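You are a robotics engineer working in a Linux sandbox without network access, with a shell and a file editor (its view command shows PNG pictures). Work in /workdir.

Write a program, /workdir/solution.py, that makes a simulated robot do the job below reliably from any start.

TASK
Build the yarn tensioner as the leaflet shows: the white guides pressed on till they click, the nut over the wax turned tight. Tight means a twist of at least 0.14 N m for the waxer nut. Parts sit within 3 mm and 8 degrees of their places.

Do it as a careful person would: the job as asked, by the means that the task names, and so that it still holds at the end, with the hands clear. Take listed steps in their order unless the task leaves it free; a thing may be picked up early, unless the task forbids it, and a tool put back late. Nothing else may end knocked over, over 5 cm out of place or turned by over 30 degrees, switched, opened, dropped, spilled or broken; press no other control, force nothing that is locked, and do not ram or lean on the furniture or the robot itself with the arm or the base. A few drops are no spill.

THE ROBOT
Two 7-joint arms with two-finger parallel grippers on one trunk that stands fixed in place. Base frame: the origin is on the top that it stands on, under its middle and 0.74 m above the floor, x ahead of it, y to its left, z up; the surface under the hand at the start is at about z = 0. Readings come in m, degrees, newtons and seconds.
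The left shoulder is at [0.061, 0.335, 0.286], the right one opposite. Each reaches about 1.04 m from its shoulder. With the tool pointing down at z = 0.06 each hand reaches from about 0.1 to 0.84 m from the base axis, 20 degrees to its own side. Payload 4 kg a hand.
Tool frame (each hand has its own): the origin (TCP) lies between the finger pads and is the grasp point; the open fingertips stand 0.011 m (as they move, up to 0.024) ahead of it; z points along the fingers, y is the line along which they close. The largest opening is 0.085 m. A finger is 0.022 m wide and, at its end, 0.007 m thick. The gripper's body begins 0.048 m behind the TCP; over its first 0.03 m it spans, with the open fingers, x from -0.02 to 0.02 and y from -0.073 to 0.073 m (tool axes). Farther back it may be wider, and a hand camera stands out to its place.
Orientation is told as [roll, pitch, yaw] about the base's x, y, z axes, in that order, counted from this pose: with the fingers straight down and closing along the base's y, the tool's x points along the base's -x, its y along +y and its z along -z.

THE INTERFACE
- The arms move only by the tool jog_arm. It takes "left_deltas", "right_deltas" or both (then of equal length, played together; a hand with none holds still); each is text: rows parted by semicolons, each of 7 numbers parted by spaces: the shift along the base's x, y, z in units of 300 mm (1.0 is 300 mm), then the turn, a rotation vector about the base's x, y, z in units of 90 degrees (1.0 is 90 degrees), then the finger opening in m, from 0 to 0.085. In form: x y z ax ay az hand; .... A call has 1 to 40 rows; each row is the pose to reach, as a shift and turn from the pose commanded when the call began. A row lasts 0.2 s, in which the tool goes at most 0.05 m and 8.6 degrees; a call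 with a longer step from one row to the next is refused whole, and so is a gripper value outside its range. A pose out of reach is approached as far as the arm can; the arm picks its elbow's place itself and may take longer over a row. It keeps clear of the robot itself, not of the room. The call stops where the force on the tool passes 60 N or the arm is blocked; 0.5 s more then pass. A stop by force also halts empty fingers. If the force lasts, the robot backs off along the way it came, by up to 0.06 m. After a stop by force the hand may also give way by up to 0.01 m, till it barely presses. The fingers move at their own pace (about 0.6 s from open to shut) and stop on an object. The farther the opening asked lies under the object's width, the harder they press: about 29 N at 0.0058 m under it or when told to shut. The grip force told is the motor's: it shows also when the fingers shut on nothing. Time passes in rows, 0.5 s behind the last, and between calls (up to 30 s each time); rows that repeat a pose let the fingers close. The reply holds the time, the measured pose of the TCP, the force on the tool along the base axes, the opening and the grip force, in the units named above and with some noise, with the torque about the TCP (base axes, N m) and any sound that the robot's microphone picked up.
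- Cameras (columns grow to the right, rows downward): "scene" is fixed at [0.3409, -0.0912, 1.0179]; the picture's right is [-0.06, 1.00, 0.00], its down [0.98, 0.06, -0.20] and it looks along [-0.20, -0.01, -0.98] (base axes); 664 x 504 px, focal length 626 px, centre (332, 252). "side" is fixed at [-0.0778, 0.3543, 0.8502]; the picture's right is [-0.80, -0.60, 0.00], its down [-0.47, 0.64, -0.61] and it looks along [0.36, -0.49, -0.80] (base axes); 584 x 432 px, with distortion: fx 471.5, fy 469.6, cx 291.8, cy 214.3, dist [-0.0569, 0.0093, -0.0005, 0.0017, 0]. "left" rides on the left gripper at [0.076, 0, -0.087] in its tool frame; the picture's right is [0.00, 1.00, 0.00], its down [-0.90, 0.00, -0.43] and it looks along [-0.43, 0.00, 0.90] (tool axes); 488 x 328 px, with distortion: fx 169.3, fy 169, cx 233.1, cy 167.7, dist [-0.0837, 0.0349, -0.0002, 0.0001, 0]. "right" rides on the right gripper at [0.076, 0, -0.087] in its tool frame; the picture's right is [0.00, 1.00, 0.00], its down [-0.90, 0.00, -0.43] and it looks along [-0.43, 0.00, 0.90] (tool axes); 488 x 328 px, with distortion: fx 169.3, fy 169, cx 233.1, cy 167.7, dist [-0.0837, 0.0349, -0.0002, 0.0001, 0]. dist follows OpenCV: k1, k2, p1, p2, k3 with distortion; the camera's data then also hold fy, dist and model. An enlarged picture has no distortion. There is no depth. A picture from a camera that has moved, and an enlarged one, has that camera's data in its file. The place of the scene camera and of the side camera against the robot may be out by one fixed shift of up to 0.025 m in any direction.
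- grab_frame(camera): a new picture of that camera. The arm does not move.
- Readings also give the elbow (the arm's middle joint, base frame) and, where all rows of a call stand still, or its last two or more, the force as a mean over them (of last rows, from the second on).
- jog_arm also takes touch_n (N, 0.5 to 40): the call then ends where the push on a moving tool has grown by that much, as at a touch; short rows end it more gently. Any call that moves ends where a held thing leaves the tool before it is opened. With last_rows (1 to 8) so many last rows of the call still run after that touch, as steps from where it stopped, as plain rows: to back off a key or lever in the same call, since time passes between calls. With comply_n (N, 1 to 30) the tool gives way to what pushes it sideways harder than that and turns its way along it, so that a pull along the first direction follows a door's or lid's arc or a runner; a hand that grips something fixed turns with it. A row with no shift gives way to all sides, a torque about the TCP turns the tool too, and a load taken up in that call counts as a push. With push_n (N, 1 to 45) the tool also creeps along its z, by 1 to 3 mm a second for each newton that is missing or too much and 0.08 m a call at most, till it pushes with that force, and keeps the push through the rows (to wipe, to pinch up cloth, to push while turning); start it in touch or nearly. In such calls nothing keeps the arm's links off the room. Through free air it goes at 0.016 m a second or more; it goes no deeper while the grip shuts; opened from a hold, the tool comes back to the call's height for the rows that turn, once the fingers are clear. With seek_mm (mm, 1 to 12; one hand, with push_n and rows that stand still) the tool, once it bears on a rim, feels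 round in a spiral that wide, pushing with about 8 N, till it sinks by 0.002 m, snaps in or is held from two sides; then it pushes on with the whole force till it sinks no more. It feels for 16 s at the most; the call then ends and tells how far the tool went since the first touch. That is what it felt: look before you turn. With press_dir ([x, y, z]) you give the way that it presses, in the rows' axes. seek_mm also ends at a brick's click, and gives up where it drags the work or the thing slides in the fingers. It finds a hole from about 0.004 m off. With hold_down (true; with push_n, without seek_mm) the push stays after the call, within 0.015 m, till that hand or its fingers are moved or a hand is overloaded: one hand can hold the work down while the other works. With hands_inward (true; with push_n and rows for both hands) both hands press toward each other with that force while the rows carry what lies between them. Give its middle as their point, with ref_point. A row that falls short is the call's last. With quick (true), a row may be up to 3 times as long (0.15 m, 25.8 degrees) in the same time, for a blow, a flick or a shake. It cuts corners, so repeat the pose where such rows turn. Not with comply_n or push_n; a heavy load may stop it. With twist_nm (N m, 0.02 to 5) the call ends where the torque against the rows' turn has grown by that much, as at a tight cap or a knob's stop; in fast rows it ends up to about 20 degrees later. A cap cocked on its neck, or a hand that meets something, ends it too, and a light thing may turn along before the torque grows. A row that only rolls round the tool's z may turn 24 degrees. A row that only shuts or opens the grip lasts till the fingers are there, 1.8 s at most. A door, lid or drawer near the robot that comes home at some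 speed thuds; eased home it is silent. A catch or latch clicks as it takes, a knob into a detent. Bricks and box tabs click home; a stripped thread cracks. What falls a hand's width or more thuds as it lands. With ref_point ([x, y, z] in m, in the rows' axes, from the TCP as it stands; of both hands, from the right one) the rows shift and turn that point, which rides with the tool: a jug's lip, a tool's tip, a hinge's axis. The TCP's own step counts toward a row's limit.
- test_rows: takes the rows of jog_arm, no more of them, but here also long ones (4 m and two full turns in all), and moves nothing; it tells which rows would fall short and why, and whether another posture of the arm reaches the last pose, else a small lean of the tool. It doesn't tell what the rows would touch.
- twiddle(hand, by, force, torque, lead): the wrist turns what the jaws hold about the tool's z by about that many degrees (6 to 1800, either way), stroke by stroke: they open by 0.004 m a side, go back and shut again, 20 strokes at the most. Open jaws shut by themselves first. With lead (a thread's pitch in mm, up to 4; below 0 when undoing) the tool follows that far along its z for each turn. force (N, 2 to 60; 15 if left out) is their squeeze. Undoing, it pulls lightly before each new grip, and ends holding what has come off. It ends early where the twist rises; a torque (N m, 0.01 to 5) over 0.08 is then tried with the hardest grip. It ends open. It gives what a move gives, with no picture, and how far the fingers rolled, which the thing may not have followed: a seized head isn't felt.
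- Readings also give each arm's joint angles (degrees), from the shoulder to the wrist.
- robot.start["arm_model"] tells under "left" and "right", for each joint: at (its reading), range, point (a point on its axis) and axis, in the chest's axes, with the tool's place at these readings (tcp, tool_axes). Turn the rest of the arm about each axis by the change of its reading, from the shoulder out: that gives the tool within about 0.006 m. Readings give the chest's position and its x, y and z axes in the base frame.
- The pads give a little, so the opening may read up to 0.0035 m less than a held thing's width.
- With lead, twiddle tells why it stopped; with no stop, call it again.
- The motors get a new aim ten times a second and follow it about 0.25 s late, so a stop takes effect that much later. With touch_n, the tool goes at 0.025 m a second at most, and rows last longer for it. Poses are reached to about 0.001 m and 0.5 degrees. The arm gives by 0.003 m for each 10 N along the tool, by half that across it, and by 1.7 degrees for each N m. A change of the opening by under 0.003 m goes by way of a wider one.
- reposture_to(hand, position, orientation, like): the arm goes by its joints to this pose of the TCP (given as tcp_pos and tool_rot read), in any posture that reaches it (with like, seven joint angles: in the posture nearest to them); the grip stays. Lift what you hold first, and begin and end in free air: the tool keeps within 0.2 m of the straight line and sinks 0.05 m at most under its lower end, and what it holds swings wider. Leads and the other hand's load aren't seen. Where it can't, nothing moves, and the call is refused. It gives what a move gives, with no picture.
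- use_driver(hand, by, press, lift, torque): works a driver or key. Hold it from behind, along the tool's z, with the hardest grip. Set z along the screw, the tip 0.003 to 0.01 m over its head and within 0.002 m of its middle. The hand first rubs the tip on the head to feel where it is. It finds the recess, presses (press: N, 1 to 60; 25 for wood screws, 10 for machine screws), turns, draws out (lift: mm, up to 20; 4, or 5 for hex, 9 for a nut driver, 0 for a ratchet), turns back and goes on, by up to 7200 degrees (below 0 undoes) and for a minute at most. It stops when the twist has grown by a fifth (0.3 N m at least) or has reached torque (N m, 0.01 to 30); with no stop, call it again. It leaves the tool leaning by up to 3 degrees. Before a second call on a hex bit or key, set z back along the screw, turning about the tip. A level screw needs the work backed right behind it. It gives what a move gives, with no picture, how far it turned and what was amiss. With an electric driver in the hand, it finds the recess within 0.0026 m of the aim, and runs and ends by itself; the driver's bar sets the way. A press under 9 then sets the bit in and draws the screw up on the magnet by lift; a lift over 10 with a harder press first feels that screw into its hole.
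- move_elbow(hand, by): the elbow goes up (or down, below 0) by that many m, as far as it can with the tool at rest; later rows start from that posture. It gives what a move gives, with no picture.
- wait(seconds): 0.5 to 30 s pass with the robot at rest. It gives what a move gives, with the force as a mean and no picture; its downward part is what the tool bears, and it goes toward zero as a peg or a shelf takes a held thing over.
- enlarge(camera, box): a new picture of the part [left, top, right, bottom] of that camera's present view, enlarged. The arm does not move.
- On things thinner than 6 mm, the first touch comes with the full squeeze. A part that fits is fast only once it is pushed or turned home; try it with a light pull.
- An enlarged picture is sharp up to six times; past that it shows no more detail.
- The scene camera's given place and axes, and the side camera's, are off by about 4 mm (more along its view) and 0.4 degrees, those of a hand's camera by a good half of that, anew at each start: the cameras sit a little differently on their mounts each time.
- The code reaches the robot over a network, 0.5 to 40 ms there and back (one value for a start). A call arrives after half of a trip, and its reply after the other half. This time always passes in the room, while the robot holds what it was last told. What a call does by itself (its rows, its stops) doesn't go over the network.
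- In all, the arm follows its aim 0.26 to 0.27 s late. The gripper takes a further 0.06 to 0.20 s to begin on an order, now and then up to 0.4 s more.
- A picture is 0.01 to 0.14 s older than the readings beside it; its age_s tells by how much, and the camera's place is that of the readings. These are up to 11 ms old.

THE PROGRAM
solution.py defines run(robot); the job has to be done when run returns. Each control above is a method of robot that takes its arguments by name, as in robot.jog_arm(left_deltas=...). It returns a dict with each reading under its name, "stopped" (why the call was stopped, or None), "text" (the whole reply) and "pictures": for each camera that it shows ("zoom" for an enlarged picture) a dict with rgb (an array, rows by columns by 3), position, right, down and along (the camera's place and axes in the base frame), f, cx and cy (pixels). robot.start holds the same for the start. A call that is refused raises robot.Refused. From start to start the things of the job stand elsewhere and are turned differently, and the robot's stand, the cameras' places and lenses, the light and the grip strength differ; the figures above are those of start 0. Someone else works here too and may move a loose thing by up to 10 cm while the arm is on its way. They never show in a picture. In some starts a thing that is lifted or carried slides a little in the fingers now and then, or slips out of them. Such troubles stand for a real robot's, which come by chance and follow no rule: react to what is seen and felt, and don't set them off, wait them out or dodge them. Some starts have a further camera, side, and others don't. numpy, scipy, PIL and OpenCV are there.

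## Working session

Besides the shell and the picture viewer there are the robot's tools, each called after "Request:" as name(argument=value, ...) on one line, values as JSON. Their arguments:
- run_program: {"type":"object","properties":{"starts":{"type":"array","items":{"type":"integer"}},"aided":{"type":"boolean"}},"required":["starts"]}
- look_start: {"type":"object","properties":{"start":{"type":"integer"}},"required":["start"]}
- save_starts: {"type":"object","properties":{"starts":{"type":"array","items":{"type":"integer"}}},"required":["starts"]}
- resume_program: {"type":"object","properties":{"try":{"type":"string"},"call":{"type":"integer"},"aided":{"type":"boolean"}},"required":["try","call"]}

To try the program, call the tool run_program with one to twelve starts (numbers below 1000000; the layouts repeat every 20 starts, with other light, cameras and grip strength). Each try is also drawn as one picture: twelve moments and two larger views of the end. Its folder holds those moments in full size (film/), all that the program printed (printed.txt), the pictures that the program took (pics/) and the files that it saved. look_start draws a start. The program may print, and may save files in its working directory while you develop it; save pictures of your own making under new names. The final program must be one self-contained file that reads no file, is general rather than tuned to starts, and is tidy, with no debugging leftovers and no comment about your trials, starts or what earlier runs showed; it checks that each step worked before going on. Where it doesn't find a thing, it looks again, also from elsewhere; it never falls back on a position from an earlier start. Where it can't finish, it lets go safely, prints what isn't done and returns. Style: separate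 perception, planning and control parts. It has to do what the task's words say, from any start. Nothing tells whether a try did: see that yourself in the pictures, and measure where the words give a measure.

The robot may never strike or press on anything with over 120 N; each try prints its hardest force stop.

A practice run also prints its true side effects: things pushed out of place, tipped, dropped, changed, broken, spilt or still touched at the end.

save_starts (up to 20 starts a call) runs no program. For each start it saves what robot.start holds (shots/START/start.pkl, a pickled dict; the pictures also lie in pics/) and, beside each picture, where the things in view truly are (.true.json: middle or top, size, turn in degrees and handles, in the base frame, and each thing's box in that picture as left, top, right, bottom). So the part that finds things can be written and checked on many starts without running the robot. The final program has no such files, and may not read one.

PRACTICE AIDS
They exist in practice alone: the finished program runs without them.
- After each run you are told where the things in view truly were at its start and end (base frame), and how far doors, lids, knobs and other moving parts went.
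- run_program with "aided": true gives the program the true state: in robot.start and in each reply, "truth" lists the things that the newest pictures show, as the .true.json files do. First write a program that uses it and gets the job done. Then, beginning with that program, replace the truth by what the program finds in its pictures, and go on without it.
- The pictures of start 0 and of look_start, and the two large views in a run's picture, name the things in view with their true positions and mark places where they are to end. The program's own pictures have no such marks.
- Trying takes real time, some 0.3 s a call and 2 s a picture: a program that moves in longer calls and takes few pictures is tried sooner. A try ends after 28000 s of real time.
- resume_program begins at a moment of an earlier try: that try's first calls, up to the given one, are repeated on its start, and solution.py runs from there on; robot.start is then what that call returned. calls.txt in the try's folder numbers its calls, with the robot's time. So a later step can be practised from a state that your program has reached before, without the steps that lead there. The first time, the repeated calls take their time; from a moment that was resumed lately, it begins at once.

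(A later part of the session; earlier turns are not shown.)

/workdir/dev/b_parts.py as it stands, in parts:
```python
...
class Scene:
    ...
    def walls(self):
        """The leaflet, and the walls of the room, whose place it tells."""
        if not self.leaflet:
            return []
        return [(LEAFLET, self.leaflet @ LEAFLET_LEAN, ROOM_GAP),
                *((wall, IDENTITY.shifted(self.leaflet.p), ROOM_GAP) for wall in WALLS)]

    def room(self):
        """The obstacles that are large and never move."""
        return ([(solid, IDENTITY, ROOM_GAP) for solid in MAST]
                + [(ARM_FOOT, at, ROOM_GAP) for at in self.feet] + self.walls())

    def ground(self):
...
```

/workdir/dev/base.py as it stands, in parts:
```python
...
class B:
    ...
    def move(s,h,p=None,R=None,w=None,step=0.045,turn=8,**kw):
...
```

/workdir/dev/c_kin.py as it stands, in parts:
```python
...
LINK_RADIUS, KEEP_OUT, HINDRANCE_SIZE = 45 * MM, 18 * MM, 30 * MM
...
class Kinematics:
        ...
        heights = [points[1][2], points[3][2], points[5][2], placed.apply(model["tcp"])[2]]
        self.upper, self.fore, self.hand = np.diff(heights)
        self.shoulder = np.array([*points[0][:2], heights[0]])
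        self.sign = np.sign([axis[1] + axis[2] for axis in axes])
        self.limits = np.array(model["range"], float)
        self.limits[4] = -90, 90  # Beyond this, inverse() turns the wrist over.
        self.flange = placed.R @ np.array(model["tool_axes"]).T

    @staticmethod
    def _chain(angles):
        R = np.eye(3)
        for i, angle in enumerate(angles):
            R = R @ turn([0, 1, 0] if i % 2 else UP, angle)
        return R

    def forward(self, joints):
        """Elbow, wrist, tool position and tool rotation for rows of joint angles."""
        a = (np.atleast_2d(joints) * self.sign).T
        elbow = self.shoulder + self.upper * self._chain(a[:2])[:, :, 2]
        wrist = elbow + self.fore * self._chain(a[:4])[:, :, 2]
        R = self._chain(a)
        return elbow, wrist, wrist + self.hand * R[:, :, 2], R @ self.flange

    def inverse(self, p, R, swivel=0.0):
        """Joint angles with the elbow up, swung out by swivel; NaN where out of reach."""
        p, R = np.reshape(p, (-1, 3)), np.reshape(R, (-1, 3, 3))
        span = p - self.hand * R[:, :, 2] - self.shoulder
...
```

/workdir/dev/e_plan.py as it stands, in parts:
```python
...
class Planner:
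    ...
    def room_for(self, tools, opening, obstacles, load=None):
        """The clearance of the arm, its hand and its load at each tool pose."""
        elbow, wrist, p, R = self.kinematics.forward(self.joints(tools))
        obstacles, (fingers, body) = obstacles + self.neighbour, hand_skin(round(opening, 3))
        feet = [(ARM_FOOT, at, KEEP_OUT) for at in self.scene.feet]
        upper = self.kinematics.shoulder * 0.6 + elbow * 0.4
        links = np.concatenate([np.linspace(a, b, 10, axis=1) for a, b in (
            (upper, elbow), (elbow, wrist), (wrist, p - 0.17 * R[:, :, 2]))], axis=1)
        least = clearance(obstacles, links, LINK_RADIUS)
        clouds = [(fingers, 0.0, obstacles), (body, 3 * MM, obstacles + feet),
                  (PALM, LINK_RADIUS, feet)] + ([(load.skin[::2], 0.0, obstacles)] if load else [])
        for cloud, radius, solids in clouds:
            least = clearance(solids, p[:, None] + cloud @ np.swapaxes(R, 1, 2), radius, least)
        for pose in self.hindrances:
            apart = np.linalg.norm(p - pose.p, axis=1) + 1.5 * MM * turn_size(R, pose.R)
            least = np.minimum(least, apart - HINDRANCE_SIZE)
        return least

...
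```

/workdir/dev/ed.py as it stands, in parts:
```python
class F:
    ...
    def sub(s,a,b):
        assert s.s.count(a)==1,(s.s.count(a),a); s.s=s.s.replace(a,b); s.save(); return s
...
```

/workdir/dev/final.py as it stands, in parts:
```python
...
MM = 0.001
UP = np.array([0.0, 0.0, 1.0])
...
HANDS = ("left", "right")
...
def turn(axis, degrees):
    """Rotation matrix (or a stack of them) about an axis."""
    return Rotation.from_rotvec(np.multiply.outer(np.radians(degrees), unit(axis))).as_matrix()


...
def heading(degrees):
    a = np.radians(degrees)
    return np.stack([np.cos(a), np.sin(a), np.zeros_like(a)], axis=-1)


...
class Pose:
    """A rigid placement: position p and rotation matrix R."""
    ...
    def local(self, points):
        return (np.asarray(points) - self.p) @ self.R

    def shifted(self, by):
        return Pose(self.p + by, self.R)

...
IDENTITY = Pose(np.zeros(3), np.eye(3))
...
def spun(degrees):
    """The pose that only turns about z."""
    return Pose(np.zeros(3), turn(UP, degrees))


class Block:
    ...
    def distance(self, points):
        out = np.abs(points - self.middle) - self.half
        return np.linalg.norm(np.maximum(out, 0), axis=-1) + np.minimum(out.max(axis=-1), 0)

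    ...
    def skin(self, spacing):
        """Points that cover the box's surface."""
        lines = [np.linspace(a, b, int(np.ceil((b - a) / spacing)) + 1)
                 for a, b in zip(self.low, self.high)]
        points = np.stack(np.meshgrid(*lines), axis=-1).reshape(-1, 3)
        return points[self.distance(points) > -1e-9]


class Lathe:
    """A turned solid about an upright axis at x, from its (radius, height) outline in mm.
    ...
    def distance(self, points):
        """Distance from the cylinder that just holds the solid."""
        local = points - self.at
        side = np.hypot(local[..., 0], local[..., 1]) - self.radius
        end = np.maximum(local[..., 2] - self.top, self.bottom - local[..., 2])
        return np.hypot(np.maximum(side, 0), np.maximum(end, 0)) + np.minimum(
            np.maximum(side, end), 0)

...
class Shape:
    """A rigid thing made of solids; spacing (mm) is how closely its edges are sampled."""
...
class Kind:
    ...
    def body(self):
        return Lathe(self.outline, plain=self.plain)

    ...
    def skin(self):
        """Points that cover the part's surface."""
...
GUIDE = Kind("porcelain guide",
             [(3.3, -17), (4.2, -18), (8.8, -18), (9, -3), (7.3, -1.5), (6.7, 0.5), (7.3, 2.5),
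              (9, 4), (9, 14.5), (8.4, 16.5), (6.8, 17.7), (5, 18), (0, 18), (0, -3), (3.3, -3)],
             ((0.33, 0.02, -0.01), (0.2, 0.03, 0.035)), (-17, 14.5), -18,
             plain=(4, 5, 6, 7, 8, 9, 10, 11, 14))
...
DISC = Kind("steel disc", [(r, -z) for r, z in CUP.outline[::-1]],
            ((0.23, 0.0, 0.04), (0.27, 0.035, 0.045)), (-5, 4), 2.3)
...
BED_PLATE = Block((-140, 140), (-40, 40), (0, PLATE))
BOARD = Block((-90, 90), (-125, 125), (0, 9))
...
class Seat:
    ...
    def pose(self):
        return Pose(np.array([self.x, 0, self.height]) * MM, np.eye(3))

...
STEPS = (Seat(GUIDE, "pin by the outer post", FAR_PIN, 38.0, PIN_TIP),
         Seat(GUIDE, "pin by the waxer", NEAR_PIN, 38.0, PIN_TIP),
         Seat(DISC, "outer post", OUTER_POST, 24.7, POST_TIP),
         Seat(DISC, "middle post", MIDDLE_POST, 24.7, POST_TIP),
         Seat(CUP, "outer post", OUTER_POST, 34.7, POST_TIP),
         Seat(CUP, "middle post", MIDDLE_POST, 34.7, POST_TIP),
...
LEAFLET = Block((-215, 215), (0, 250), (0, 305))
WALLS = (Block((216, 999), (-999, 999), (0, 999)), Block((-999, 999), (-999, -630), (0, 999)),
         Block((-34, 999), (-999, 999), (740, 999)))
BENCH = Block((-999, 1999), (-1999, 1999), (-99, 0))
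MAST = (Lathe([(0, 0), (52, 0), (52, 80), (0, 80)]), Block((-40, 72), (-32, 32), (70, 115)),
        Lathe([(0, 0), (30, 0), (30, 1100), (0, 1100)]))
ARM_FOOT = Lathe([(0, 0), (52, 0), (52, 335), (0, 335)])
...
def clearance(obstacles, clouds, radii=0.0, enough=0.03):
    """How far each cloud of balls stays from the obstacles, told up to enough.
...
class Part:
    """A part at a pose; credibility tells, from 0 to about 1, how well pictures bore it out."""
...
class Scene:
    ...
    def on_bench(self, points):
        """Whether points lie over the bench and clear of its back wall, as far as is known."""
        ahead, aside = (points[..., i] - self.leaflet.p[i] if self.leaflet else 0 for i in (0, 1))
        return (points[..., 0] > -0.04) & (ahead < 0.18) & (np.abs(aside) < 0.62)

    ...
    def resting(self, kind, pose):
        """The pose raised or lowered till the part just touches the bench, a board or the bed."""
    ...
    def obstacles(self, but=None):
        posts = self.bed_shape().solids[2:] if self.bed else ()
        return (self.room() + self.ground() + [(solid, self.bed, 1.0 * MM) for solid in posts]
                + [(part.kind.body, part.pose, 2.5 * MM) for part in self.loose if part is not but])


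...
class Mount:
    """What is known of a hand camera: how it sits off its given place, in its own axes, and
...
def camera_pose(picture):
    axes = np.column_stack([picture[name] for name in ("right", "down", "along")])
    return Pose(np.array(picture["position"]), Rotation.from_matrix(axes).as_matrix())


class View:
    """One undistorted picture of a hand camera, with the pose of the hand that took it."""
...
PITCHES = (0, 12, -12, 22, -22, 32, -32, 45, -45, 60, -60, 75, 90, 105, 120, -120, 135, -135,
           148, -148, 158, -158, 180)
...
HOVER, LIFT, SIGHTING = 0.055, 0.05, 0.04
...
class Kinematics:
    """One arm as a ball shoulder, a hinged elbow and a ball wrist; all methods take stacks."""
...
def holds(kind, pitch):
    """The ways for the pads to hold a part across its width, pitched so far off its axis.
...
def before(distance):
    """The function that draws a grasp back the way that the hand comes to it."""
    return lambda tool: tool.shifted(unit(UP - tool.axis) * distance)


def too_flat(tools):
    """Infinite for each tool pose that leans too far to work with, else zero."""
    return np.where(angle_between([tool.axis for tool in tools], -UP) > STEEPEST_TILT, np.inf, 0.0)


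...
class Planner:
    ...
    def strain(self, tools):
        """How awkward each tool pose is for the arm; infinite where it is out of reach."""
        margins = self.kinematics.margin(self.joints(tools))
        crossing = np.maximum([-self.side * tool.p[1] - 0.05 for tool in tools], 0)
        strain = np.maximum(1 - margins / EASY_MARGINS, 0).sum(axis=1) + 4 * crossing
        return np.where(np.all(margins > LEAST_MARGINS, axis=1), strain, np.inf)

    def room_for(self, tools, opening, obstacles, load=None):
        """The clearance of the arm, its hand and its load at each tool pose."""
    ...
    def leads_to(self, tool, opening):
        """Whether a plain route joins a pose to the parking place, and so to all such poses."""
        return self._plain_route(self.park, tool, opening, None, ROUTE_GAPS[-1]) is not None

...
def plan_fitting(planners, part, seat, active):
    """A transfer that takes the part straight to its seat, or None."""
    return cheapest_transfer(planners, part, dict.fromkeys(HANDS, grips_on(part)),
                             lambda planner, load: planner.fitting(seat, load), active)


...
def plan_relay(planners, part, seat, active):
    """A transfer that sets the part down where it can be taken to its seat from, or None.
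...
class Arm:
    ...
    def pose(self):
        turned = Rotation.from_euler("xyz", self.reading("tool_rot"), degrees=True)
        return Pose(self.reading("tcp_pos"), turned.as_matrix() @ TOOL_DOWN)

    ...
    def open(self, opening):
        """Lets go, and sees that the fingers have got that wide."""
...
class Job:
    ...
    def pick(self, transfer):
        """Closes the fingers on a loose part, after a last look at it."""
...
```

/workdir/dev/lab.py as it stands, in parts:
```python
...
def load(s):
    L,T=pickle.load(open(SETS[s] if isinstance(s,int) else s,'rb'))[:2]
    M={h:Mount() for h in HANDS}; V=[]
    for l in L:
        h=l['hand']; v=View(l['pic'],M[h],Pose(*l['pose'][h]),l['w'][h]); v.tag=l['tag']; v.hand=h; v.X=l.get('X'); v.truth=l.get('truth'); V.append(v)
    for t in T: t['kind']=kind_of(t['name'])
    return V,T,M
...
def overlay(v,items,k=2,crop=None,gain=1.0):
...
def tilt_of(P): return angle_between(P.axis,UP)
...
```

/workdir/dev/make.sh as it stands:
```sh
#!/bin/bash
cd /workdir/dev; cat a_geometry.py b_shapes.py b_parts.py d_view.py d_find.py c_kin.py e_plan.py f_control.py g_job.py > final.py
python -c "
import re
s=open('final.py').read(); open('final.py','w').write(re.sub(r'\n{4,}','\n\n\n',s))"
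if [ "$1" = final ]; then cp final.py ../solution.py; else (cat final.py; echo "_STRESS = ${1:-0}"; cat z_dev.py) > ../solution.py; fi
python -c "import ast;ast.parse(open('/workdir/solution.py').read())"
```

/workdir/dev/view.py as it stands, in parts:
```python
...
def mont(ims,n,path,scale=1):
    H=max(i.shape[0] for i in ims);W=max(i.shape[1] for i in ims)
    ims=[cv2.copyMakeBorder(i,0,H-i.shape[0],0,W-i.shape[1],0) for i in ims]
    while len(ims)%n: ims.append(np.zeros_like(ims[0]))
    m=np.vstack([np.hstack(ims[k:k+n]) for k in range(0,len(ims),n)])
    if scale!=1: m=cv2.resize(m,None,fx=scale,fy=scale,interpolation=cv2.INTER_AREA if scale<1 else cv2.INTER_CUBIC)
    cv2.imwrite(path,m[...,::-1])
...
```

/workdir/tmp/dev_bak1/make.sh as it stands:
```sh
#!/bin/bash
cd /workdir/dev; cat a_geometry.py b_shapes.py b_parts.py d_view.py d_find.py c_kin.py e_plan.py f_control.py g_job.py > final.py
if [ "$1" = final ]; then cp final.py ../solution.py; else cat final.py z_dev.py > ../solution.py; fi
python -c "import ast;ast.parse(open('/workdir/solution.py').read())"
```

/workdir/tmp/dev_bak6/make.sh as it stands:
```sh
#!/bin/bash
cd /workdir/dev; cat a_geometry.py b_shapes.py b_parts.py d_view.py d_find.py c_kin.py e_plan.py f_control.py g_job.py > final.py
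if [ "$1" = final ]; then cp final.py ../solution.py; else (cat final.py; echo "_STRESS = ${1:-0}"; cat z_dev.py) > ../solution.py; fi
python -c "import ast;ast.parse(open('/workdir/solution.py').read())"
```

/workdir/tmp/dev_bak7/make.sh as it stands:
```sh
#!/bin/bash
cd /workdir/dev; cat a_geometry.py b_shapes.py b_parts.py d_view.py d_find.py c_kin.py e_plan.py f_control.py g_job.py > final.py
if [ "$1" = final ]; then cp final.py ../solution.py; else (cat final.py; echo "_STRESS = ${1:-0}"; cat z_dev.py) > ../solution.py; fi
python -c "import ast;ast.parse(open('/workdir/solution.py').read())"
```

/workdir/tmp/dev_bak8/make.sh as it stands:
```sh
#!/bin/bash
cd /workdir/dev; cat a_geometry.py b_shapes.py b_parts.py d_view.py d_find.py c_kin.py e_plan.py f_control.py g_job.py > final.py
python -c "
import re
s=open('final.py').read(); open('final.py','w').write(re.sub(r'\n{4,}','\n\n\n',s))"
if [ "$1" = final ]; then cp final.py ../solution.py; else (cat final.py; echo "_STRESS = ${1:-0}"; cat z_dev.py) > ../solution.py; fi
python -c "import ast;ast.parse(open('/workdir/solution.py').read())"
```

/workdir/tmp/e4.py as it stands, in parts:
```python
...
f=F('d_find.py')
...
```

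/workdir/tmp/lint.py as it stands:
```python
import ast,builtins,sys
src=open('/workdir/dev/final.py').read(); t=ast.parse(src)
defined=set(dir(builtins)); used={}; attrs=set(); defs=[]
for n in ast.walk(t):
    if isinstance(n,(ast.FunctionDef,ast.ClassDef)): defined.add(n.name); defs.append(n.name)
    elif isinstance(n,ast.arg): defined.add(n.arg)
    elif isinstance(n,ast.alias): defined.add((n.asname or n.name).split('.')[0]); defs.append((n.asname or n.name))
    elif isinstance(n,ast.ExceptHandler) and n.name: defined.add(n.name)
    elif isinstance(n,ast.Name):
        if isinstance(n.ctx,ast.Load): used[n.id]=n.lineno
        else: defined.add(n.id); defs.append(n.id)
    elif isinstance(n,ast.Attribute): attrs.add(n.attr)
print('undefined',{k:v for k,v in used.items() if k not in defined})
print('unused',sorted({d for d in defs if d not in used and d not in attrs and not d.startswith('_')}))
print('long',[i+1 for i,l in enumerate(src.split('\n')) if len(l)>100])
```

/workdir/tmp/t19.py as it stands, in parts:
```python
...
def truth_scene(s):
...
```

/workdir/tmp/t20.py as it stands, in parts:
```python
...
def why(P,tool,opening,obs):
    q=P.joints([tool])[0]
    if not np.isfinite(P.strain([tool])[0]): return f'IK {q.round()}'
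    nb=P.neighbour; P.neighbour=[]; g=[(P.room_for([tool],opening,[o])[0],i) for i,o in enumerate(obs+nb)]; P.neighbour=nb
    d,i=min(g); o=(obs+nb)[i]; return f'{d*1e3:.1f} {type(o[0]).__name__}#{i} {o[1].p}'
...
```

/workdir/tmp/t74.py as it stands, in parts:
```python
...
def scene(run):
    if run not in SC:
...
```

View /workdir/tmp/a.png

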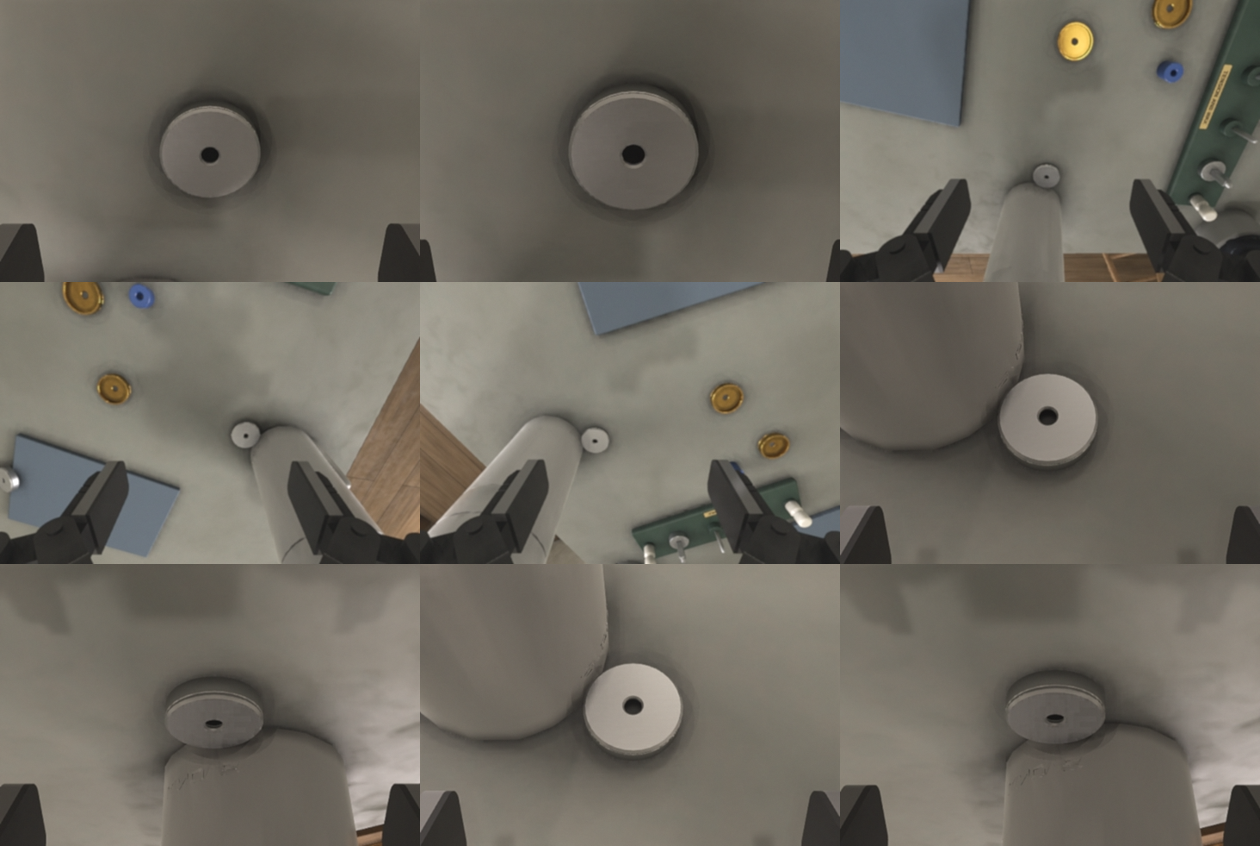

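```bash
cd /workdir && cat dev/lab.py | head -80; cat tmp/t20.py | head -30; cat > tmp/t90.py <<'E'
import sys; A=sys.argv[1:]; sys.argv=sys.argv[:1]
exec(open('tmp/t20.py').read())
SETS={}
sc,pl=truth_scene(315)
sc.loose=[p for p in sc.loose if p.kind is not GUIDE]; sc.built=list(STEPS[:2])
part=min(sc.loose,key=lambda p:np.linalg.norm(p.pose.p-[.175,.301,0]))
part.pose=Pose(np.array([.122,.306,.005]),np.eye(3))
print(part.kind.name,[f.p for f in sc.feet],clearance(sc.obstacles(but=part),part.skin[None]))
t=time.time(); print(plan_fitting(pl,part,STEPS[2],'right'),time.time()-t)
t=time.time(); print(plan_relay(pl,part,STEPS[2],'right'),time.time()-t)
for h in HANDS:
  P=pl[h]
  for pitch in PITCHES:
    for c,hold in holds(DISC,pitch)[:3]:
        tools=[part.pose@spun(s)@hold for s in range(0,360,15)]
        st=P.strain(tools)+too_flat(tools); ok=np.flatnonzero(np.isfinite(st))
        if not len(ok): continue
        r=P.room_for([tools[i] for i in ok],DISC.width+.005,sc.obstacles(but=part)); i=ok[np.argmax(r)]
        print(h,pitch,(hold.p*1e3).round(1),len(ok),i*15,round(r.max()*1e3,1),why(P,tools[i],DISC.width+.005,sc.obstacles(but=part)), P.leads_to(before(HOVER)(tools[i]),.045) if r.max()>-.002 else '')
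E
python tmp/t90.py
```

```text
import sys, pickle, time, glob, os
for _f in os.environ.get('PARTS','a_geometry b_shapes b_parts d_view d_find').split():
    if os.path.exists(f'/workdir/dev/{_f}.py'): exec(compile(open(f'/workdir/dev/{_f}.py').read(),_f,'exec'))
np.set_printoptions(precision=2,suppress=True,linewidth=190)
def mont(ims,n,path,scale=1):
    H=max(i.shape[0] for i in ims);W=max(i.shape[1] for i in ims)
    ims=[cv2.copyMakeBorder(i,0,H-i.shape[0],0,W-i.shape[1],0) for i in ims]
    while len(ims)%n: ims.append(np.zeros_like(ims[0]))
    m=np.vstack([np.hstack(ims[k:k+n]) for k in range(0,len(ims),n)])
    if scale!=1: m=cv2.resize(m,None,fx=scale,fy=scale,interpolation=cv2.INTER_AREA if scale<1 else cv2.INTER_CUBIC)
    cv2.imwrite(path,m[...,::-1])
SETS={int(p.split('start')[1].split('/')[0]):p for p in glob.glob('/workdir/runs/00[56]_start*/log.pkl')}
NAME={'steel':'disc','brass':'cup','red':'red','blue':'blue','wax roll':'wax','wax cover':'cover','porcelain':'guide','waxer nut':'nut','tensioner bed':'bed','tensioner leaflet':'leaflet','waxer parts':'board','disc board':'board'}
def kind_of(n): return next((v for k,v in NAME.items() if n.startswith(k)),n)
def load(s):
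    L,T=pickle.load(open(SETS[s] if isinstance(s,int) else s,'rb'))[:2]
    M={h:Mount() for h in HANDS}; V=[]
    for l in L:
        h=l['hand']; v=View(l['pic'],M[h],Pose(*l['pose'][h]),l['w'][h]); v.tag=l['tag']; v.hand=h; v.X=l.get('X'); v.truth=l.get('truth'); V.append(v)
    for t in T: t['kind']=kind_of(t['name'])
    return V,T,M
def bed_truth(T):
    t=[t for t in T if t['kind']=='bed'][0]; return Pose(np.array([*t['centre'][:2],0.]),turn(UP,t['yaw']))
def overlay(v,items,k=2,crop=None,gain=1.0):
    im=cv2.convertScaleAbs(cv2.resize(v.rgb,None,fx=k,fy=k,interpolation=cv2.INTER_CUBIC),alpha=gain)
    for shape,pose in items:
        P=pose.apply(shape.edges(pose.local(v.camera.p))[0]); P=P[v.sees(P)]
        for u in (v.project(P)+.5)*k-.5: cv2.circle(im,tuple(int(x*16) for x in u),12,(255,0,255),-1,cv2.LINE_AA,4)
    if crop is not None:
        X,r=crop; u=(v.project(X)+.5)*k; r=int(r/v.pixel_size(X)*k)
        im=cv2.getRectSubPix(im,(2*r,2*r),(float(u[0]),float(u[1])))
    return im
FLAT=lambda s=10,a=3: leeway((s,s,.01),(.01,.01,a))
KN=dict(guide=GUIDE,disc=DISC,cup=CUP,red=RED,blue=BLUE,wax=WAX,cover=COVER,nut=NUT); NK={v:k for k,v in KN.items()}; SHAPES={k:v.shape for k,v in KN.items()}
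def yaw_of(P): return np.degrees(np.arctan2(P.R[1,0],P.R[0,0]))
def tilt_of(P): return angle_between(P.axis,UP)
def scene_of(T,parts=False):
    sc=Scene([IDENTITY.shifted([.06,y,0]) for y in(.33,-.33)])
    flat=lambda t:Pose(np.array([*t['centre'][:2],0.]),turn(UP,t['yaw']))
    sc.boards=[flat(t) for t in T if t['kind']=='board']; sc.bed=bed_truth(T)
    L=flat([t for t in T if t['kind']=='leaflet'][0]); sc.leaflet=L.shifted(L.R@[0,-.096,0])
    return sc
__name__='x'; exec(open('tmp/t19.py').read())
def why(P,tool,opening,obs):
    q=P.joints([tool])[0]
    if not np.isfinite(P.strain([tool])[0]): return f'IK {q.round()}'
    nb=P.neighbour; P.neighbour=[]; g=[(P.room_for([tool],opening,[o])[0],i) for i,o in enumerate(obs+nb)]; P.neighbour=nb
    d,i=min(g); o=(obs+nb)[i]; return f'{d*1e3:.1f} {type(o[0]).__name__}#{i} {o[1].p}'
if len(sys.argv)>1:
  sc,pl=truth_scene(int(sys.argv[1]))
  part=[p for p in sc.loose if tilt_of(p.pose)>80][0]; print(part.pose.p,part.pose.axis)
  for h in HANDS:
   P=pl[h]
   for pitch in (-32,45,-45,60,-60,75):
    pose=part.pose; level=np.cross(UP,pose.axis); first=np.degrees(np.arctan2(-level @ pose.R[:, 0], level @ pose.R[:, 1]))
    spins=[spun(first+a) for a in range(0,360,15)]; H=holds(part.kind,pitch)
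    tk=[P.take(part,[s@g for s in spins]) for c,g in H]; pt=[P.fitting(STEPS[0],g.inverse()) for c,g in H]
    print(h,pitch,len(H),''.join('T' if t else '.' for t in tk),''.join('P' if t else '.' for t in pt))
    g=H[-1][1]
    t=min([pose@s@g for s in spins],key=lambda t:t.axis[2]); print('     ',why(P,t,.034,sc.obstacles(but=part)))
steel disc [array([0.06, 0.33, 0.  ]), array([ 0.06, -0.33,  0.  ])] [-0.02]
None 0.7620904445648193
None 3.048898458480835
left -45 [ 8.1  0.  20.1] 10 345 -8.5 -8.5 Lathe#3 [0.06 0.33 0.  ] 
left -45 [ 8.1  0.  20.8] 10 345 -8.5 -8.5 Lathe#3 [0.06 0.33 0.  ] 
left -60 [11.7  0.  17.2] 19 345 -33.0 -33.0 Block#9 [0. 0. 0.] 
left -60 [13.9  0.  17.2] 20 345 -33.0 -33.0 Block#9 [0. 0. 0.] 
left -60 [13.9  0.  17.9] 20 345 -32.3 -32.3 Block#9 [0. 0. 0.] 
right 0 [ 0.   0.  18.9] 20 315 -48.5 -48.5 Lathe#0 [0. 0. 0.] 
right 0 [ 0.   0.  19.6] 20 315 -48.5 -48.5 Lathe#0 [0. 0. 0.] 
right 0 [ 0.   0.  20.4] 20 315 -48.5 -48.5 Lathe#0 [0. 0. 0.] 
right 12 [ 2.8  0.  20.7] 20 225 -62.1 -62.1 Lathe#0 [0. 0. 0.] 
right 12 [ 2.1  0.  20.7] 20 225 -62.2 -62.2 Lathe#0 [0. 0. 0.] 
right 12 [ 2.8  0.  21.4] 20 225 -62.1 -62.1 Lathe#0 [0. 0. 0.] 
right -12 [-2.8  0.  20.7] 21 345 -32.7 -32.7 Lathe#0 [0. 0. 0.] 
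right -12 [-2.1  0.  20.7] 21 345 -32.0 -32.0 Lathe#0 [0. 0. 0.] 
right -12 [-2.8  0.  21.4] 21 345 -32.7 -32.7 Lathe#0 [0. 0. 0.] 
right 22 [-0.3  0.  21.4] 19 195 -54.5 -54.5 Lathe#0 [0. 0. 0.] 
right 22 [-2.2  0.  21.4] 19 195 -52.6 -52.6 Lathe#0 [0. 0. 0.] 
right 22 [-0.3  0.  22.1] 19 195 -54.5 -54.5 Lathe#0 [0. 0. 0.] 
right -22 [ 0.3  0.  21.4] 17 345 -16.0 -16.0 Lathe#0 [0. 0. 0.] 
right -22 [ 2.2  0.  21.4] 17 345 -14.2 -14.2 Lathe#0 [0. 0. 0.] 
right -22 [ 0.3  0.  22.1] 17 345 -16.0 -16.0 Lathe#0 [0. 0. 0.] 
right 32 [-3.   0.  21.3] 16 105 -38.2 -38.2 Lathe#0 [0. 0. 0.] 
right 32 [-3.  0. 22.] 16 105 -38.2 -38.2 Lathe#0 [0. 0. 0.] 
right 32 [-3.   0.  22.8] 16 105 -38.2 -38.2 Lathe#0 [0. 0. 0.] 
right -32 [ 3.   0.  21.3] 16 345 -11.3 -11.3 Lathe#3 [0.06 0.33 0.  ] 
right -32 [ 3.  0. 22.] 16 345 -11.3 -11.3 Lathe#3 [0.06 0.33 0.  ] 
right -32 [ 3.   0.  22.8] 16 345 -11.3 -11.3 Lathe#3 [0.06 0.33 0.  ] 
right 45 [-8.1  0.  20.1] 13 165 -16.5 -16.5 Lathe#0 [0. 0. 0.] 
right 45 [-8.1  0.  20.8] 13 165 -16.5 -16.5 Lathe#0 [0. 0. 0.] 
right -45 [ 8.1  0.  20.1] 9 345 -8.5 -8.5 Lathe#3 [0.06 0.33 0.  ] 
right -45 [ 8.1  0.  20.8] 9 345 -8.5 -8.5 Lathe#3 [0.06 0.33 0.  ] 
right 60 [-11.7   0.   17.2] 11 165 -6.2 -6.2 Lathe#3 [0.06 0.33 0.  ] 
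right 60 [-13.9   0.   17.2] 11 165 -4.0 -4.0 Lathe#3 [0.06 0.33 0.  ] 
right 60 [-13.9   0.   17.9] 11 165 -4.0 -4.0 Lathe#3 [0.06 0.33 0.  ] 
right -60 [11.7  0.  17.2] 5 0 -33.0 -33.0 Block#9 [0. 0. 0.] 
right -60 [13.9  0.  17.2] 5 0 -33.0 -33.0 Block#9 [0. 0. 0.] 
right -60 [13.9  0.  17.9] 5 0 -32.3 -32.3 Block#9 [0. 0. 0.] 
```

```bash
cd /workdir && ls shots | tr '\n' ' '; cat > tmp/t91.py <<'E'
"""offline: parts shifted by up to 10 cm; only those that end close to something are planned. usage: seed0 n"""
__name__='x'
exec(open('tmp/t19.py').read())
SETS={}
import copy
CACHE={}
def real_gap(sc,part):
    out=[]
    for i,(s,p,g) in enumerate(sc.obstacles(but=part)):
        if s in (BENCH,BOARD): continue
        g=-6*MM if s is ARM_FOOT or s is MAST[0] else 0
        tag='foot' if s is ARM_FOOT else 'mast' if s in MAST else 'leaflet' if s is LEAFLET else 'wall' if s in WALLS else 'bed' if p is sc.bed else 'part'
        out.append((clearance([(s,p,g)],part.skin[None],enough=.1)[0],tag))
    return min(out)
def case(seed):
    rng=np.random.default_rng(seed); s=seed%20
    if s not in CACHE: CACHE[s]=truth_scene(s); CACHE[s]+=(list(CACHE[s][0].loose),)
    sc,pl,loose=CACHE[s]; sc.loose=list(loose); i=int(rng.integers(11)); seat=STEPS[i]; k=seat.kind
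    for q in STEPS[:i+1]:
        c=[p for p in sc.loose if p.kind is q.kind]
        if not c: return None
        old=min(c,key=lambda p:np.linalg.norm(p.pose.p-(sc.bed@q.pose).p)); sc.loose.remove(old)
    sc.built=list(STEPS[:i])
    for _ in range(30):
        P=old.pose.shifted(heading(rng.random()*360)*rng.uniform(.04,.1))
        if tilt_of(P)<60: P=Pose(P.p,turn(UP,rng.random()*360))
        if BED_PLATE.distance(sc.bed.local(P.p*[1,1,0]))<k.body.radius: continue
        part=Part(k,sc.resting(k,P)); gap=real_gap(sc,part)
        if gap[0]>0 and sc.on_bench(P.p): break
    sc.loose.append(part); return sc,pl,seat,part,gap
def solve(seed,verbose=False):
    c=case(seed)
    if not c: return
    sc,pl,seat,part,gap=c
    if gap[0]>(.012 if gap[1] in('part','bed') else .05): return
    t=time.time(); tr=plan_fitting(pl,part,seat,'right'); tag='fit'
    if not tr: tr=plan_relay(pl,part,seat,'right'); tag='relay' if tr else 'FAIL'
    print(seed,tag,NK[seat.kind],gap[1],round(gap[0]*1e3),(part.pose.p*1e3).round(),round(tilt_of(part.pose)),f'{time.time()-t:.0f}s',flush=True)
if len(sys.argv)>2:
  for seed in (range(int(sys.argv[1]),int(sys.argv[1])+int(sys.argv[2])) if sys.argv[1]!='-' else map(int,sys.argv[2:])): solve(seed)
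E
export OMP_NUM_THREADS=1 OPENBLAS_NUM_THREADS=1; (timeout 500 python tmp/t91.py 0 1000 > tmp/o1.txt 2>&1 &  timeout 500 python tmp/t91.py 1000 1000 > tmp/o2.txt 2>&1; wait); cat tmp/o1.txt tmp/o2.txt | awk '{print $2,$4}' | sort | uniq -c; tail -qn1 tmp/o1.txt tmp/o2.txt; grep -h FAIL tmp/o1.txt tmp/o2.txt
```

```text
0 1 10 11 12 13 14 15 16 17 18 19 2 3 315 4 5 6 7 8 9       8 FAIL foot
      2 FAIL mast
     32 fit bed
     23 fit foot
     98 fit leaflet
      7 fit mast
     34 fit part
      3 relay bed
      1 relay foot
      2 relay leaflet
      2 relay mast
999 fit wax bed 6 [ 340. -151.    9.] 0 0s
1109 fit red leaflet 33 [428. 132.   7.] 0 1s
133 FAIL cup mast 17 [61. 56.  5.] 0 6s
251 FAIL guide foot 2 [  99. -371.   18.] 0 27s
331 FAIL guide foot 9 [ 112. -292.   18.] 0 28s
358 FAIL wax mast 5 [70. -4.  9.] 0 20s
520 FAIL disc foot 0 [115. 293.   5.] 0 3s
590 FAIL cup foot 0 [  3. 297.   5.] 0 4s
610 FAIL cup foot 6 [ 36. 262.   5.] 0 4s
811 FAIL guide foot 4 [ 104. -370.   18.] 0 25s
929 FAIL disc foot 2 [115. 292.   5.] 0 3s
931 FAIL cover foot 0 [ 123. -340.    5.] 0 3s
```

```bash
cd /workdir && tail -5 tmp/o2.txt; grep -v "^[0-9]" tmp/o2.txt | head; export OMP_NUM_THREADS=1 OPENBLAS_NUM_THREADS=1; cat > tmp/t92.py <<'E'
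import sys; A=sys.argv[1:]; sys.argv=sys.argv[:1]
exec(open('tmp/t91.py').read())
for seed in range(1110,1135):
    c=case(seed)
    if c: print(seed,NK[c[2].kind],c[4],(c[3].pose.p*1e3).round(),round(tilt_of(c[3].pose)))
E
python tmp/t92.py
```

```text
1094 fit blue leaflet 25 [453.  -3.  11.] 0 1s
1099 fit disc part 6 [297.  38.   5.] 0 0s
1104 fit cover leaflet 23 [ 504. -213.    5.] 0 0s
1107 fit wax foot 43 [ 154. -382.    9.] 0 0s
1109 fit red leaflet 33 [428. 132.   7.] 0 1s
1110 wax (np.float64(0.03621498743702418), 'foot') [ -24. -274.    9.] 0
1111 cover (np.float64(0.07166155294124395), 'foot') [ 152. -428.    5.] 0
1112 disc (np.float64(0.04524029867004657), 'part') [215. 172.   5.] 0
1113 wax (np.float64(0.0012528392274524514), 'leaflet') [ 521. -350.    9.] 0
1114 guide (np.float64(0.1), 'bed') [ 507. -613.   18.] 0
1115 guide (np.float64(0.07004308367129884), 'part') [ 531. -137.   18.] 0
1116 disc (np.float64(0.011107141711428088), 'part') [144.  42.   5.] 0
1117 wax (np.float64(0.1), 'bed') [243. 121.   9.] 0
1118 nut (np.float64(0.09626990882192302), 'leaflet') [ 615. -284.    7.] 0
1119 cover (np.float64(0.09476786047946839), 'leaflet') [ 443. -280.   14.] 0
1120 red (np.float64(0.07556349354922443), 'part') [301. -21.   7.] 0
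1121 disc (np.float64(0.07756080906334056), 'bed') [247. 208.  14.] 0
1122 wax (np.float64(0.0375888138059649), 'foot') [ 153. -287.    9.] 0
1123 disc (np.float64(0.09549388951620638), 'bed') [163.  95.   5.] 0
1124 cover (np.float64(0.014043120344523437), 'bed') [ 386. -203.    5.] 0
1125 red (np.float64(0.1), 'bed') [215. 157.   7.] 0
1126 disc (np.float64(0.053365058974200096), 'bed') [254. -91.   5.] 0
1127 guide (np.float64(0.04496844484917008), 'bed') [ 385. -311.   18.] 0
1128 red (np.float64(0.1), 'bed') [110. 175.   7.] 0
1129 cover (np.float64(0.0892537282680628), 'part') [ 232. -268.   14.] 0
1130 red (np.float64(0.04573375483418433), 'mast') [46. 92.  7.] 0
1131 cup (np.float64(0.026148235835114015), 'part') [420.  22.   5.] 0
1132 cover (np.float64(0.015524427176962674), 'bed') [392. -85.   5.] 0
1133 nut (np.float64(0.01672521580933048), 'leaflet') [ 580. -441.    7.] 0
1134 blue (np.float64(0.05986320293221405), 'leaflet') [418. -15.  11.] 0
```

```bash
cd /workdir && grep -n "ARM_FOOT\|KEEP_OUT\|MAST" dev/[a-g]_*.py; python - <<'E'
import sys,json,pickle
sys.argv=['x']
__name__='x'
exec(open('tmp/t19.py').read())
st=pickle.load(open('shots/315/start.pkl','rb'))
K=Kinematics(st['arm_model']['left'],st['chest position']); print(K.shoulder*1e3, np.linalg.norm(K.shoulder[:2]-[.122,.306]))
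ims=[]
for n in ('202','207','191','187'):
    j=json.load(open(f'runs/021_start315/pics/{n}_zoom.json')); j['rgb']=cv2.imread(f'runs/021_start315/pics/{n}_zoom.png')[...,::-1].copy()
    v=View(j,Mount(),IDENTITY.shifted([5,5,5]),.085)
    foot=Shape(Lathe([(0,0),(46,0),(46,40),(46,80),(46,120),(46,160),(0,160)]),spacing=3)
    ims.append(overlay(v,[(foot,IDENTITY.shifted(K.shoulder*[1,1,0])),(DISC.shape,IDENTITY.shifted([.122,.306,.005]))],k=1))
mont(ims,2,'tmp/a.png')
E
```

```text
dev/b_parts.py:149:MAST = (Lathe([(0, 0), (52, 0), (52, 80), (0, 80)]), Block((-40, 72), (-32, 32), (70, 115)),
dev/b_parts.py:151:ARM_FOOT = Lathe([(0, 0), (52, 0), (52, 335), (0, 335)])
dev/b_parts.py:257:        return ([(solid, IDENTITY, ROOM_GAP) for solid in MAST]
dev/b_parts.py:258:                + [(ARM_FOOT, at, ROOM_GAP) for at in self.feet] + self.walls())
dev/c_kin.py:14:LINK_RADIUS, KEEP_OUT, HINDRANCE_SIZE = 45 * MM, 18 * MM, 30 * MM
dev/e_plan.py:159:        feet = [(ARM_FOOT, at, KEEP_OUT) for at in self.scene.feet]
[ 59.9 329.9 285.7] 0.06654036369001902
```

View /workdir/tmp/a.png

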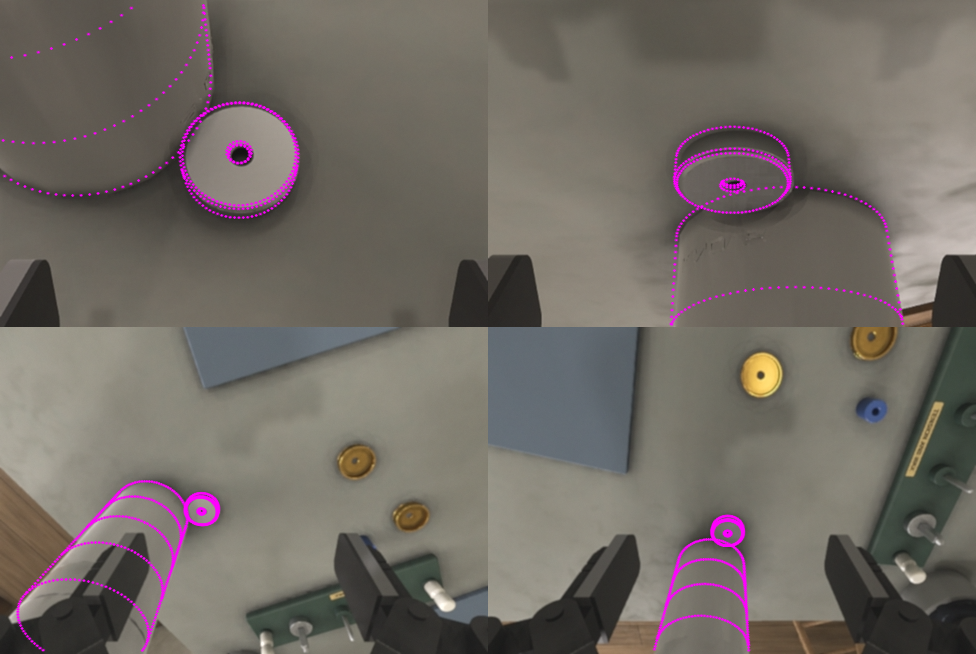

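```bash
cd /workdir && python - <<'E'
import sys,json,pickle
sys.argv=['x']
__name__='x'
exec(open('tmp/t19.py').read())
C=[]
for f in glob.glob('runs/02[01]_start*/pics/*_zoom.json')+glob.glob('runs/01[5-9]_start*/pics/*_zoom.json'):
    j=json.load(open(f)); cam=camera_pose(j)
    ok=True
    for X in ([.05,0,0],[.07,0,.1]):
        l=cam.local(X); u=np.array([j['cx'],j['cy']])+j['f']*l[:2]/l[2]
        ok&=l[2]>0 and 40<u[0]<450 and 30<u[1]<300
    if ok: C.append((cam.p[2]/np.hypot(*cam.p[:2]),f,cam.p))
C.sort(key=lambda c:c[0]); print(len(C)); pick=[]
for c in C:
    if all(np.linalg.norm(c[2]-d[2])>.08 for d in pick): pick.append(c)
ims=[]
for _,f,p in pick[:6]:
    print(f,p)
    j=json.load(open(f)); j['rgb']=cv2.imread(f[:-4]+'png')[...,::-1].copy()
    v=View(j,Mount(),IDENTITY.shifted([5,5,5]),.085)
    ims.append(overlay(v,[(Shape(*MAST,spacing=4),IDENTITY)],k=1,gain=1.5))
mont(ims,2,'tmp/a.png')
E
```

```text
240
runs/017_start162/pics/185_zoom.json [0.28 0.05 0.06]
runs/016_start142/pics/382_zoom.json [ 0.36 -0.08  0.08]
runs/016_start151/pics/420_zoom.json [ 0.41 -0.04  0.16]
runs/018_start197/pics/312_zoom.json [0.29 0.   0.13]
runs/016_start156/pics/385_zoom.json [ 0.37 -0.12  0.2 ]
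runs/016_start157/pics/394_zoom.json [0.36 0.03 0.19]
```

View /workdir/tmp/a.png

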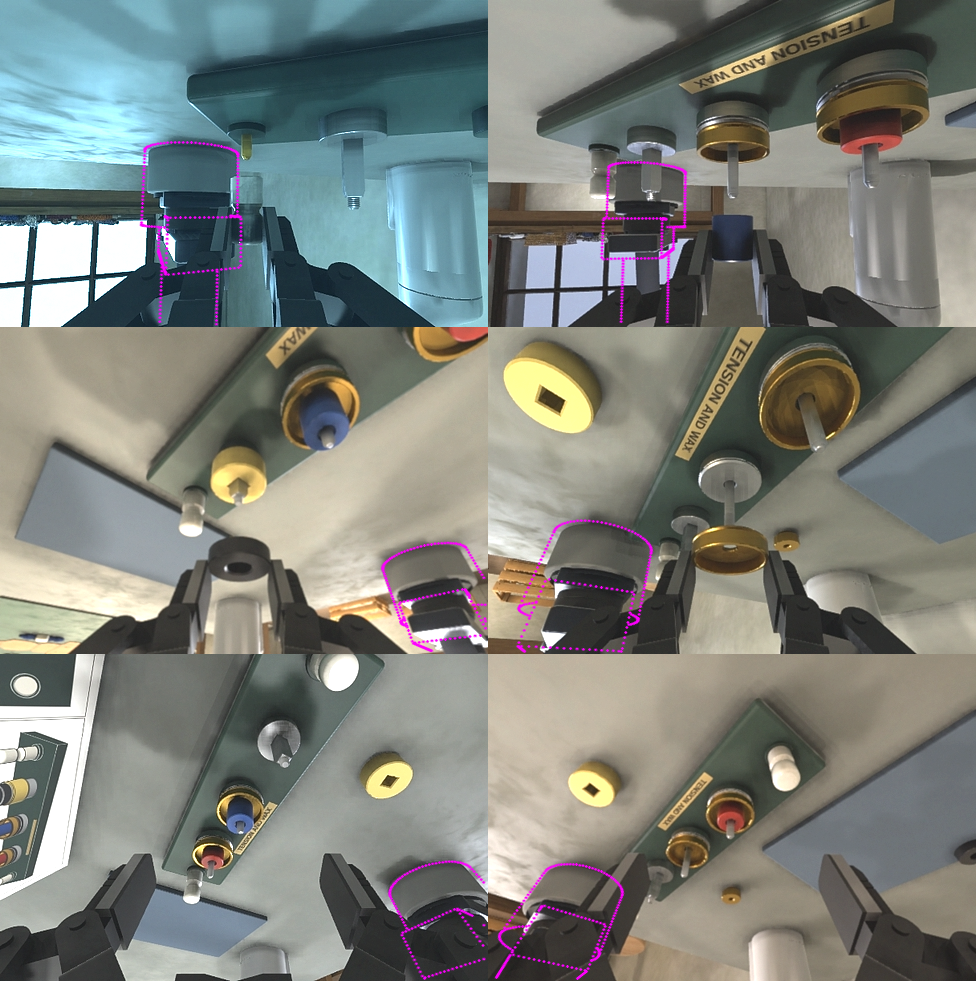

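```bash
cd /workdir && python - <<'E'
import sys; sys.path.insert(0,'dev'); from ed import F
f=F('b_parts.py')
f.sub('''ARM_FOOT = Lathe([(0, 0), (52, 0), (52, 335), (0, 335)])
ROOM_GAP = 10 * MM''','''ARM_FOOT = Lathe([(0, 0), (47, 0), (47, 330), (0, 330)])
ROOM_GAP, FINGER_GAP = 10 * MM, 3 * MM''')
f=F('b_parts.py')
f.sub('''    def room(self):
        """The obstacles that are large and never move."""
        return ([(solid, IDENTITY, ROOM_GAP) for solid in MAST]
                + [(ARM_FOOT, at, ROOM_GAP) for at in self.feet] + self.walls())
''','''    @staticmethod
    def mast(gap):
        return [(solid, IDENTITY, gap) for solid in MAST]

    def arm_feet(self, gap):
        return [(ARM_FOOT, at, gap) for at in self.feet]

    def room(self):
        """The obstacles that are large and never move; the robot's own are known exactly."""
        return self.mast(FINGER_GAP) + self.arm_feet(FINGER_GAP) + self.walls()
''')
F('c_kin.py').sub('LINK_RADIUS, KEEP_OUT, HINDRANCE_SIZE = 45 * MM, 18 * MM, 30 * MM','LINK_RADIUS, KEEP_OUT, HINDRANCE_SIZE = 45 * MM, 23 * MM, 30 * MM')
F('e_plan.py').sub('''        """The clearance of the arm, its hand and its load at each tool pose."""
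''','''        """The clearance of the arm, its hand and its load at each tool pose.

        Only the fingers and the load may come close to the robot's mast and feet."""
''')
F('e_plan.py').sub('''        feet = [(ARM_FOOT, at, KEEP_OUT) for at in self.scene.feet]
''','''        wide, feet = obstacles + self.scene.mast(ROOM_GAP), self.scene.arm_feet(KEEP_OUT)
''')
F('e_plan.py').sub('least = clearance(obstacles, links, LINK_RADIUS)','least = clearance(wide + self.scene.arm_feet(1.5 * ROOM_GAP), links, LINK_RADIUS)')
F('e_plan.py').sub('(body, 3 * MM, obstacles + feet)','(body, 3 * MM, wide + feet)')
E
cat dev/ed.py; sed -n 154,176p dev/e_plan.py
sed -i 's/g=-6\*MM if s is ARM_FOOT or s is MAST\[0\] else 0/g=-1*MM if s is ARM_FOOT else -6*MM if s is MAST[0] else 0/' tmp/t91.py
export OMP_NUM_THREADS=1 OPENBLAS_NUM_THREADS=1; (timeout 400 python tmp/t91.py - 133 251 331 358 520 & timeout 400 python tmp/t91.py - 590 610 811 929 931; wait); timeout 100 python tmp/t90.py | head -12 | cut -c1-200
```

```text
class F:
    def __init__(s,f): s.f='/workdir/dev/'+f; s.s=open(s.f).read()
    def sub(s,a,b):
        assert s.s.count(a)==1,(s.s.count(a),a); s.s=s.s.replace(a,b); s.save(); return s
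    def between(s,a,b,new):
        assert s.s.count(a)==1,(s.s.count(a),a)
        i=s.s.index(a); j=s.s.index(b,i) if b else len(s.s); s.s=s.s[:i]+new+s.s[j:]; s.save(); return s
    def save(s): open(s.f,'w').write(s.s)

    def room_for(self, tools, opening, obstacles, load=None):
        """The clearance of the arm, its hand and its load at each tool pose.

        Only the fingers and the load may come close to the robot's mast and feet."""
        elbow, wrist, p, R = self.kinematics.forward(self.joints(tools))
        obstacles, (fingers, body) = obstacles + self.neighbour, hand_skin(round(opening, 3))
        wide, feet = obstacles + self.scene.mast(ROOM_GAP), self.scene.arm_feet(KEEP_OUT)
        upper = self.kinematics.shoulder * 0.6 + elbow * 0.4
        links = np.concatenate([np.linspace(a, b, 10, axis=1) for a, b in (
            (upper, elbow), (elbow, wrist), (wrist, p - 0.17 * R[:, :, 2]))], axis=1)
        least = clearance(wide + self.scene.arm_feet(1.5 * ROOM_GAP), links, LINK_RADIUS)
        clouds = [(fingers, 0.0, obstacles), (body, 3 * MM, wide + feet),
                  (PALM, LINK_RADIUS, feet)] + ([(load.skin[::2], 0.0, obstacles)] if load else [])
        for cloud, radius, solids in clouds:
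            least = clearance(solids, p[:, None] + cloud @ np.swapaxes(R, 1, 2), radius, least)
        for pose in self.hindrances:
            apart = np.linalg.norm(p - pose.p, axis=1) + 1.5 * MM * turn_size(R, pose.R)
            least = np.minimum(least, apart - HINDRANCE_SIZE)
        return least

    def _ranked(self, tools, costs, ways, obstacles, limit=np.inf, slack=0.0):
        """Yields the index and cost of each tool pose whose ways are all free, cheapest first.
133 fit cup mast 17 [61. 56.  5.] 0 1s
251 relay guide foot 2 [  99. -371.   18.] 0 32s
331 fit guide foot 9 [ 112. -292.   18.] 0 0s
358 FAIL wax mast 5 [70. -4.  9.] 0 25s
520 relay disc foot 0 [115. 293.   5.] 0 3s
590 FAIL cup foot 0 [  3. 297.   5.] 0 92s
610 relay cup foot 6 [ 36. 262.   5.] 0 46s
811 fit guide foot 4 [ 104. -370.   18.] 0 1s
929 fit disc foot 2 [115. 292.   5.] 0 1s
931 relay cover foot 0 [ 123. -340.    5.] 0 8s
steel disc [array([0.06, 0.33, 0.  ]), array([ 0.06, -0.33,  0.  ])] [-0.]
Transfer(hand='left', part=Part(kind=Kind(name='steel disc', outline=[(3.55, 3.1), (4.2, 2.3), (17.9, 2.3), (17.9, -5), (19.85, -5), (19.95, 3.9), (19.1, 5), (4.15, 5), (3.55, 3.9)], colour=((0.23, 0.
       [0., 1., 0.],
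       [0., 0., 1.]])), credibility=0.0), grasp=Pose(p=array([ 0.01, -0.  ,  0.02]), R=array([[ 0.68, -0.26, -0.68],
       [-0.18, -0.97,  0.18],
       [-0.71,  0.  , -0.71]])), opening=np.float64(0.0559), load=Part(kind=Kind(name='steel disc', outline=[(3.55, 3.1), (4.2, 2.3), (17.9, 2.3), (17.9, -5), (19.85, -5), (19.95, 3.9), (19.1, 5), (4.
       [ 0.  , -1.  ,  0.  ],
       [-0.71,  0.  , -0.71]])), credibility=0.0), goal=Pose(p=array([0.27, 0.05, 0.05]), R=array([[-0.25, -0.93,  0.25],
       [-0.66,  0.36,  0.66],
       [-0.71,  0.  , -0.71]])), cost=np.float64(6.5207260234857385)) 0.6968905925750732
Transfer(hand='left', part=Part(kind=Kind(name='steel disc', outline=[(3.55, 3.1), (4.2, 2.3), (17.9, 2.3), (17.9, -5), (19.85, -5), (19.95, 3.9), (19.1, 5), (4.15, 5), (3.55, 3.9)], colour=((0.23, 0.
       [0., 1., 0.],
```

```bash
cd /workdir && dev/make.sh && python tmp/lint.py
```

```text
undefined {}
unused []
long []
```

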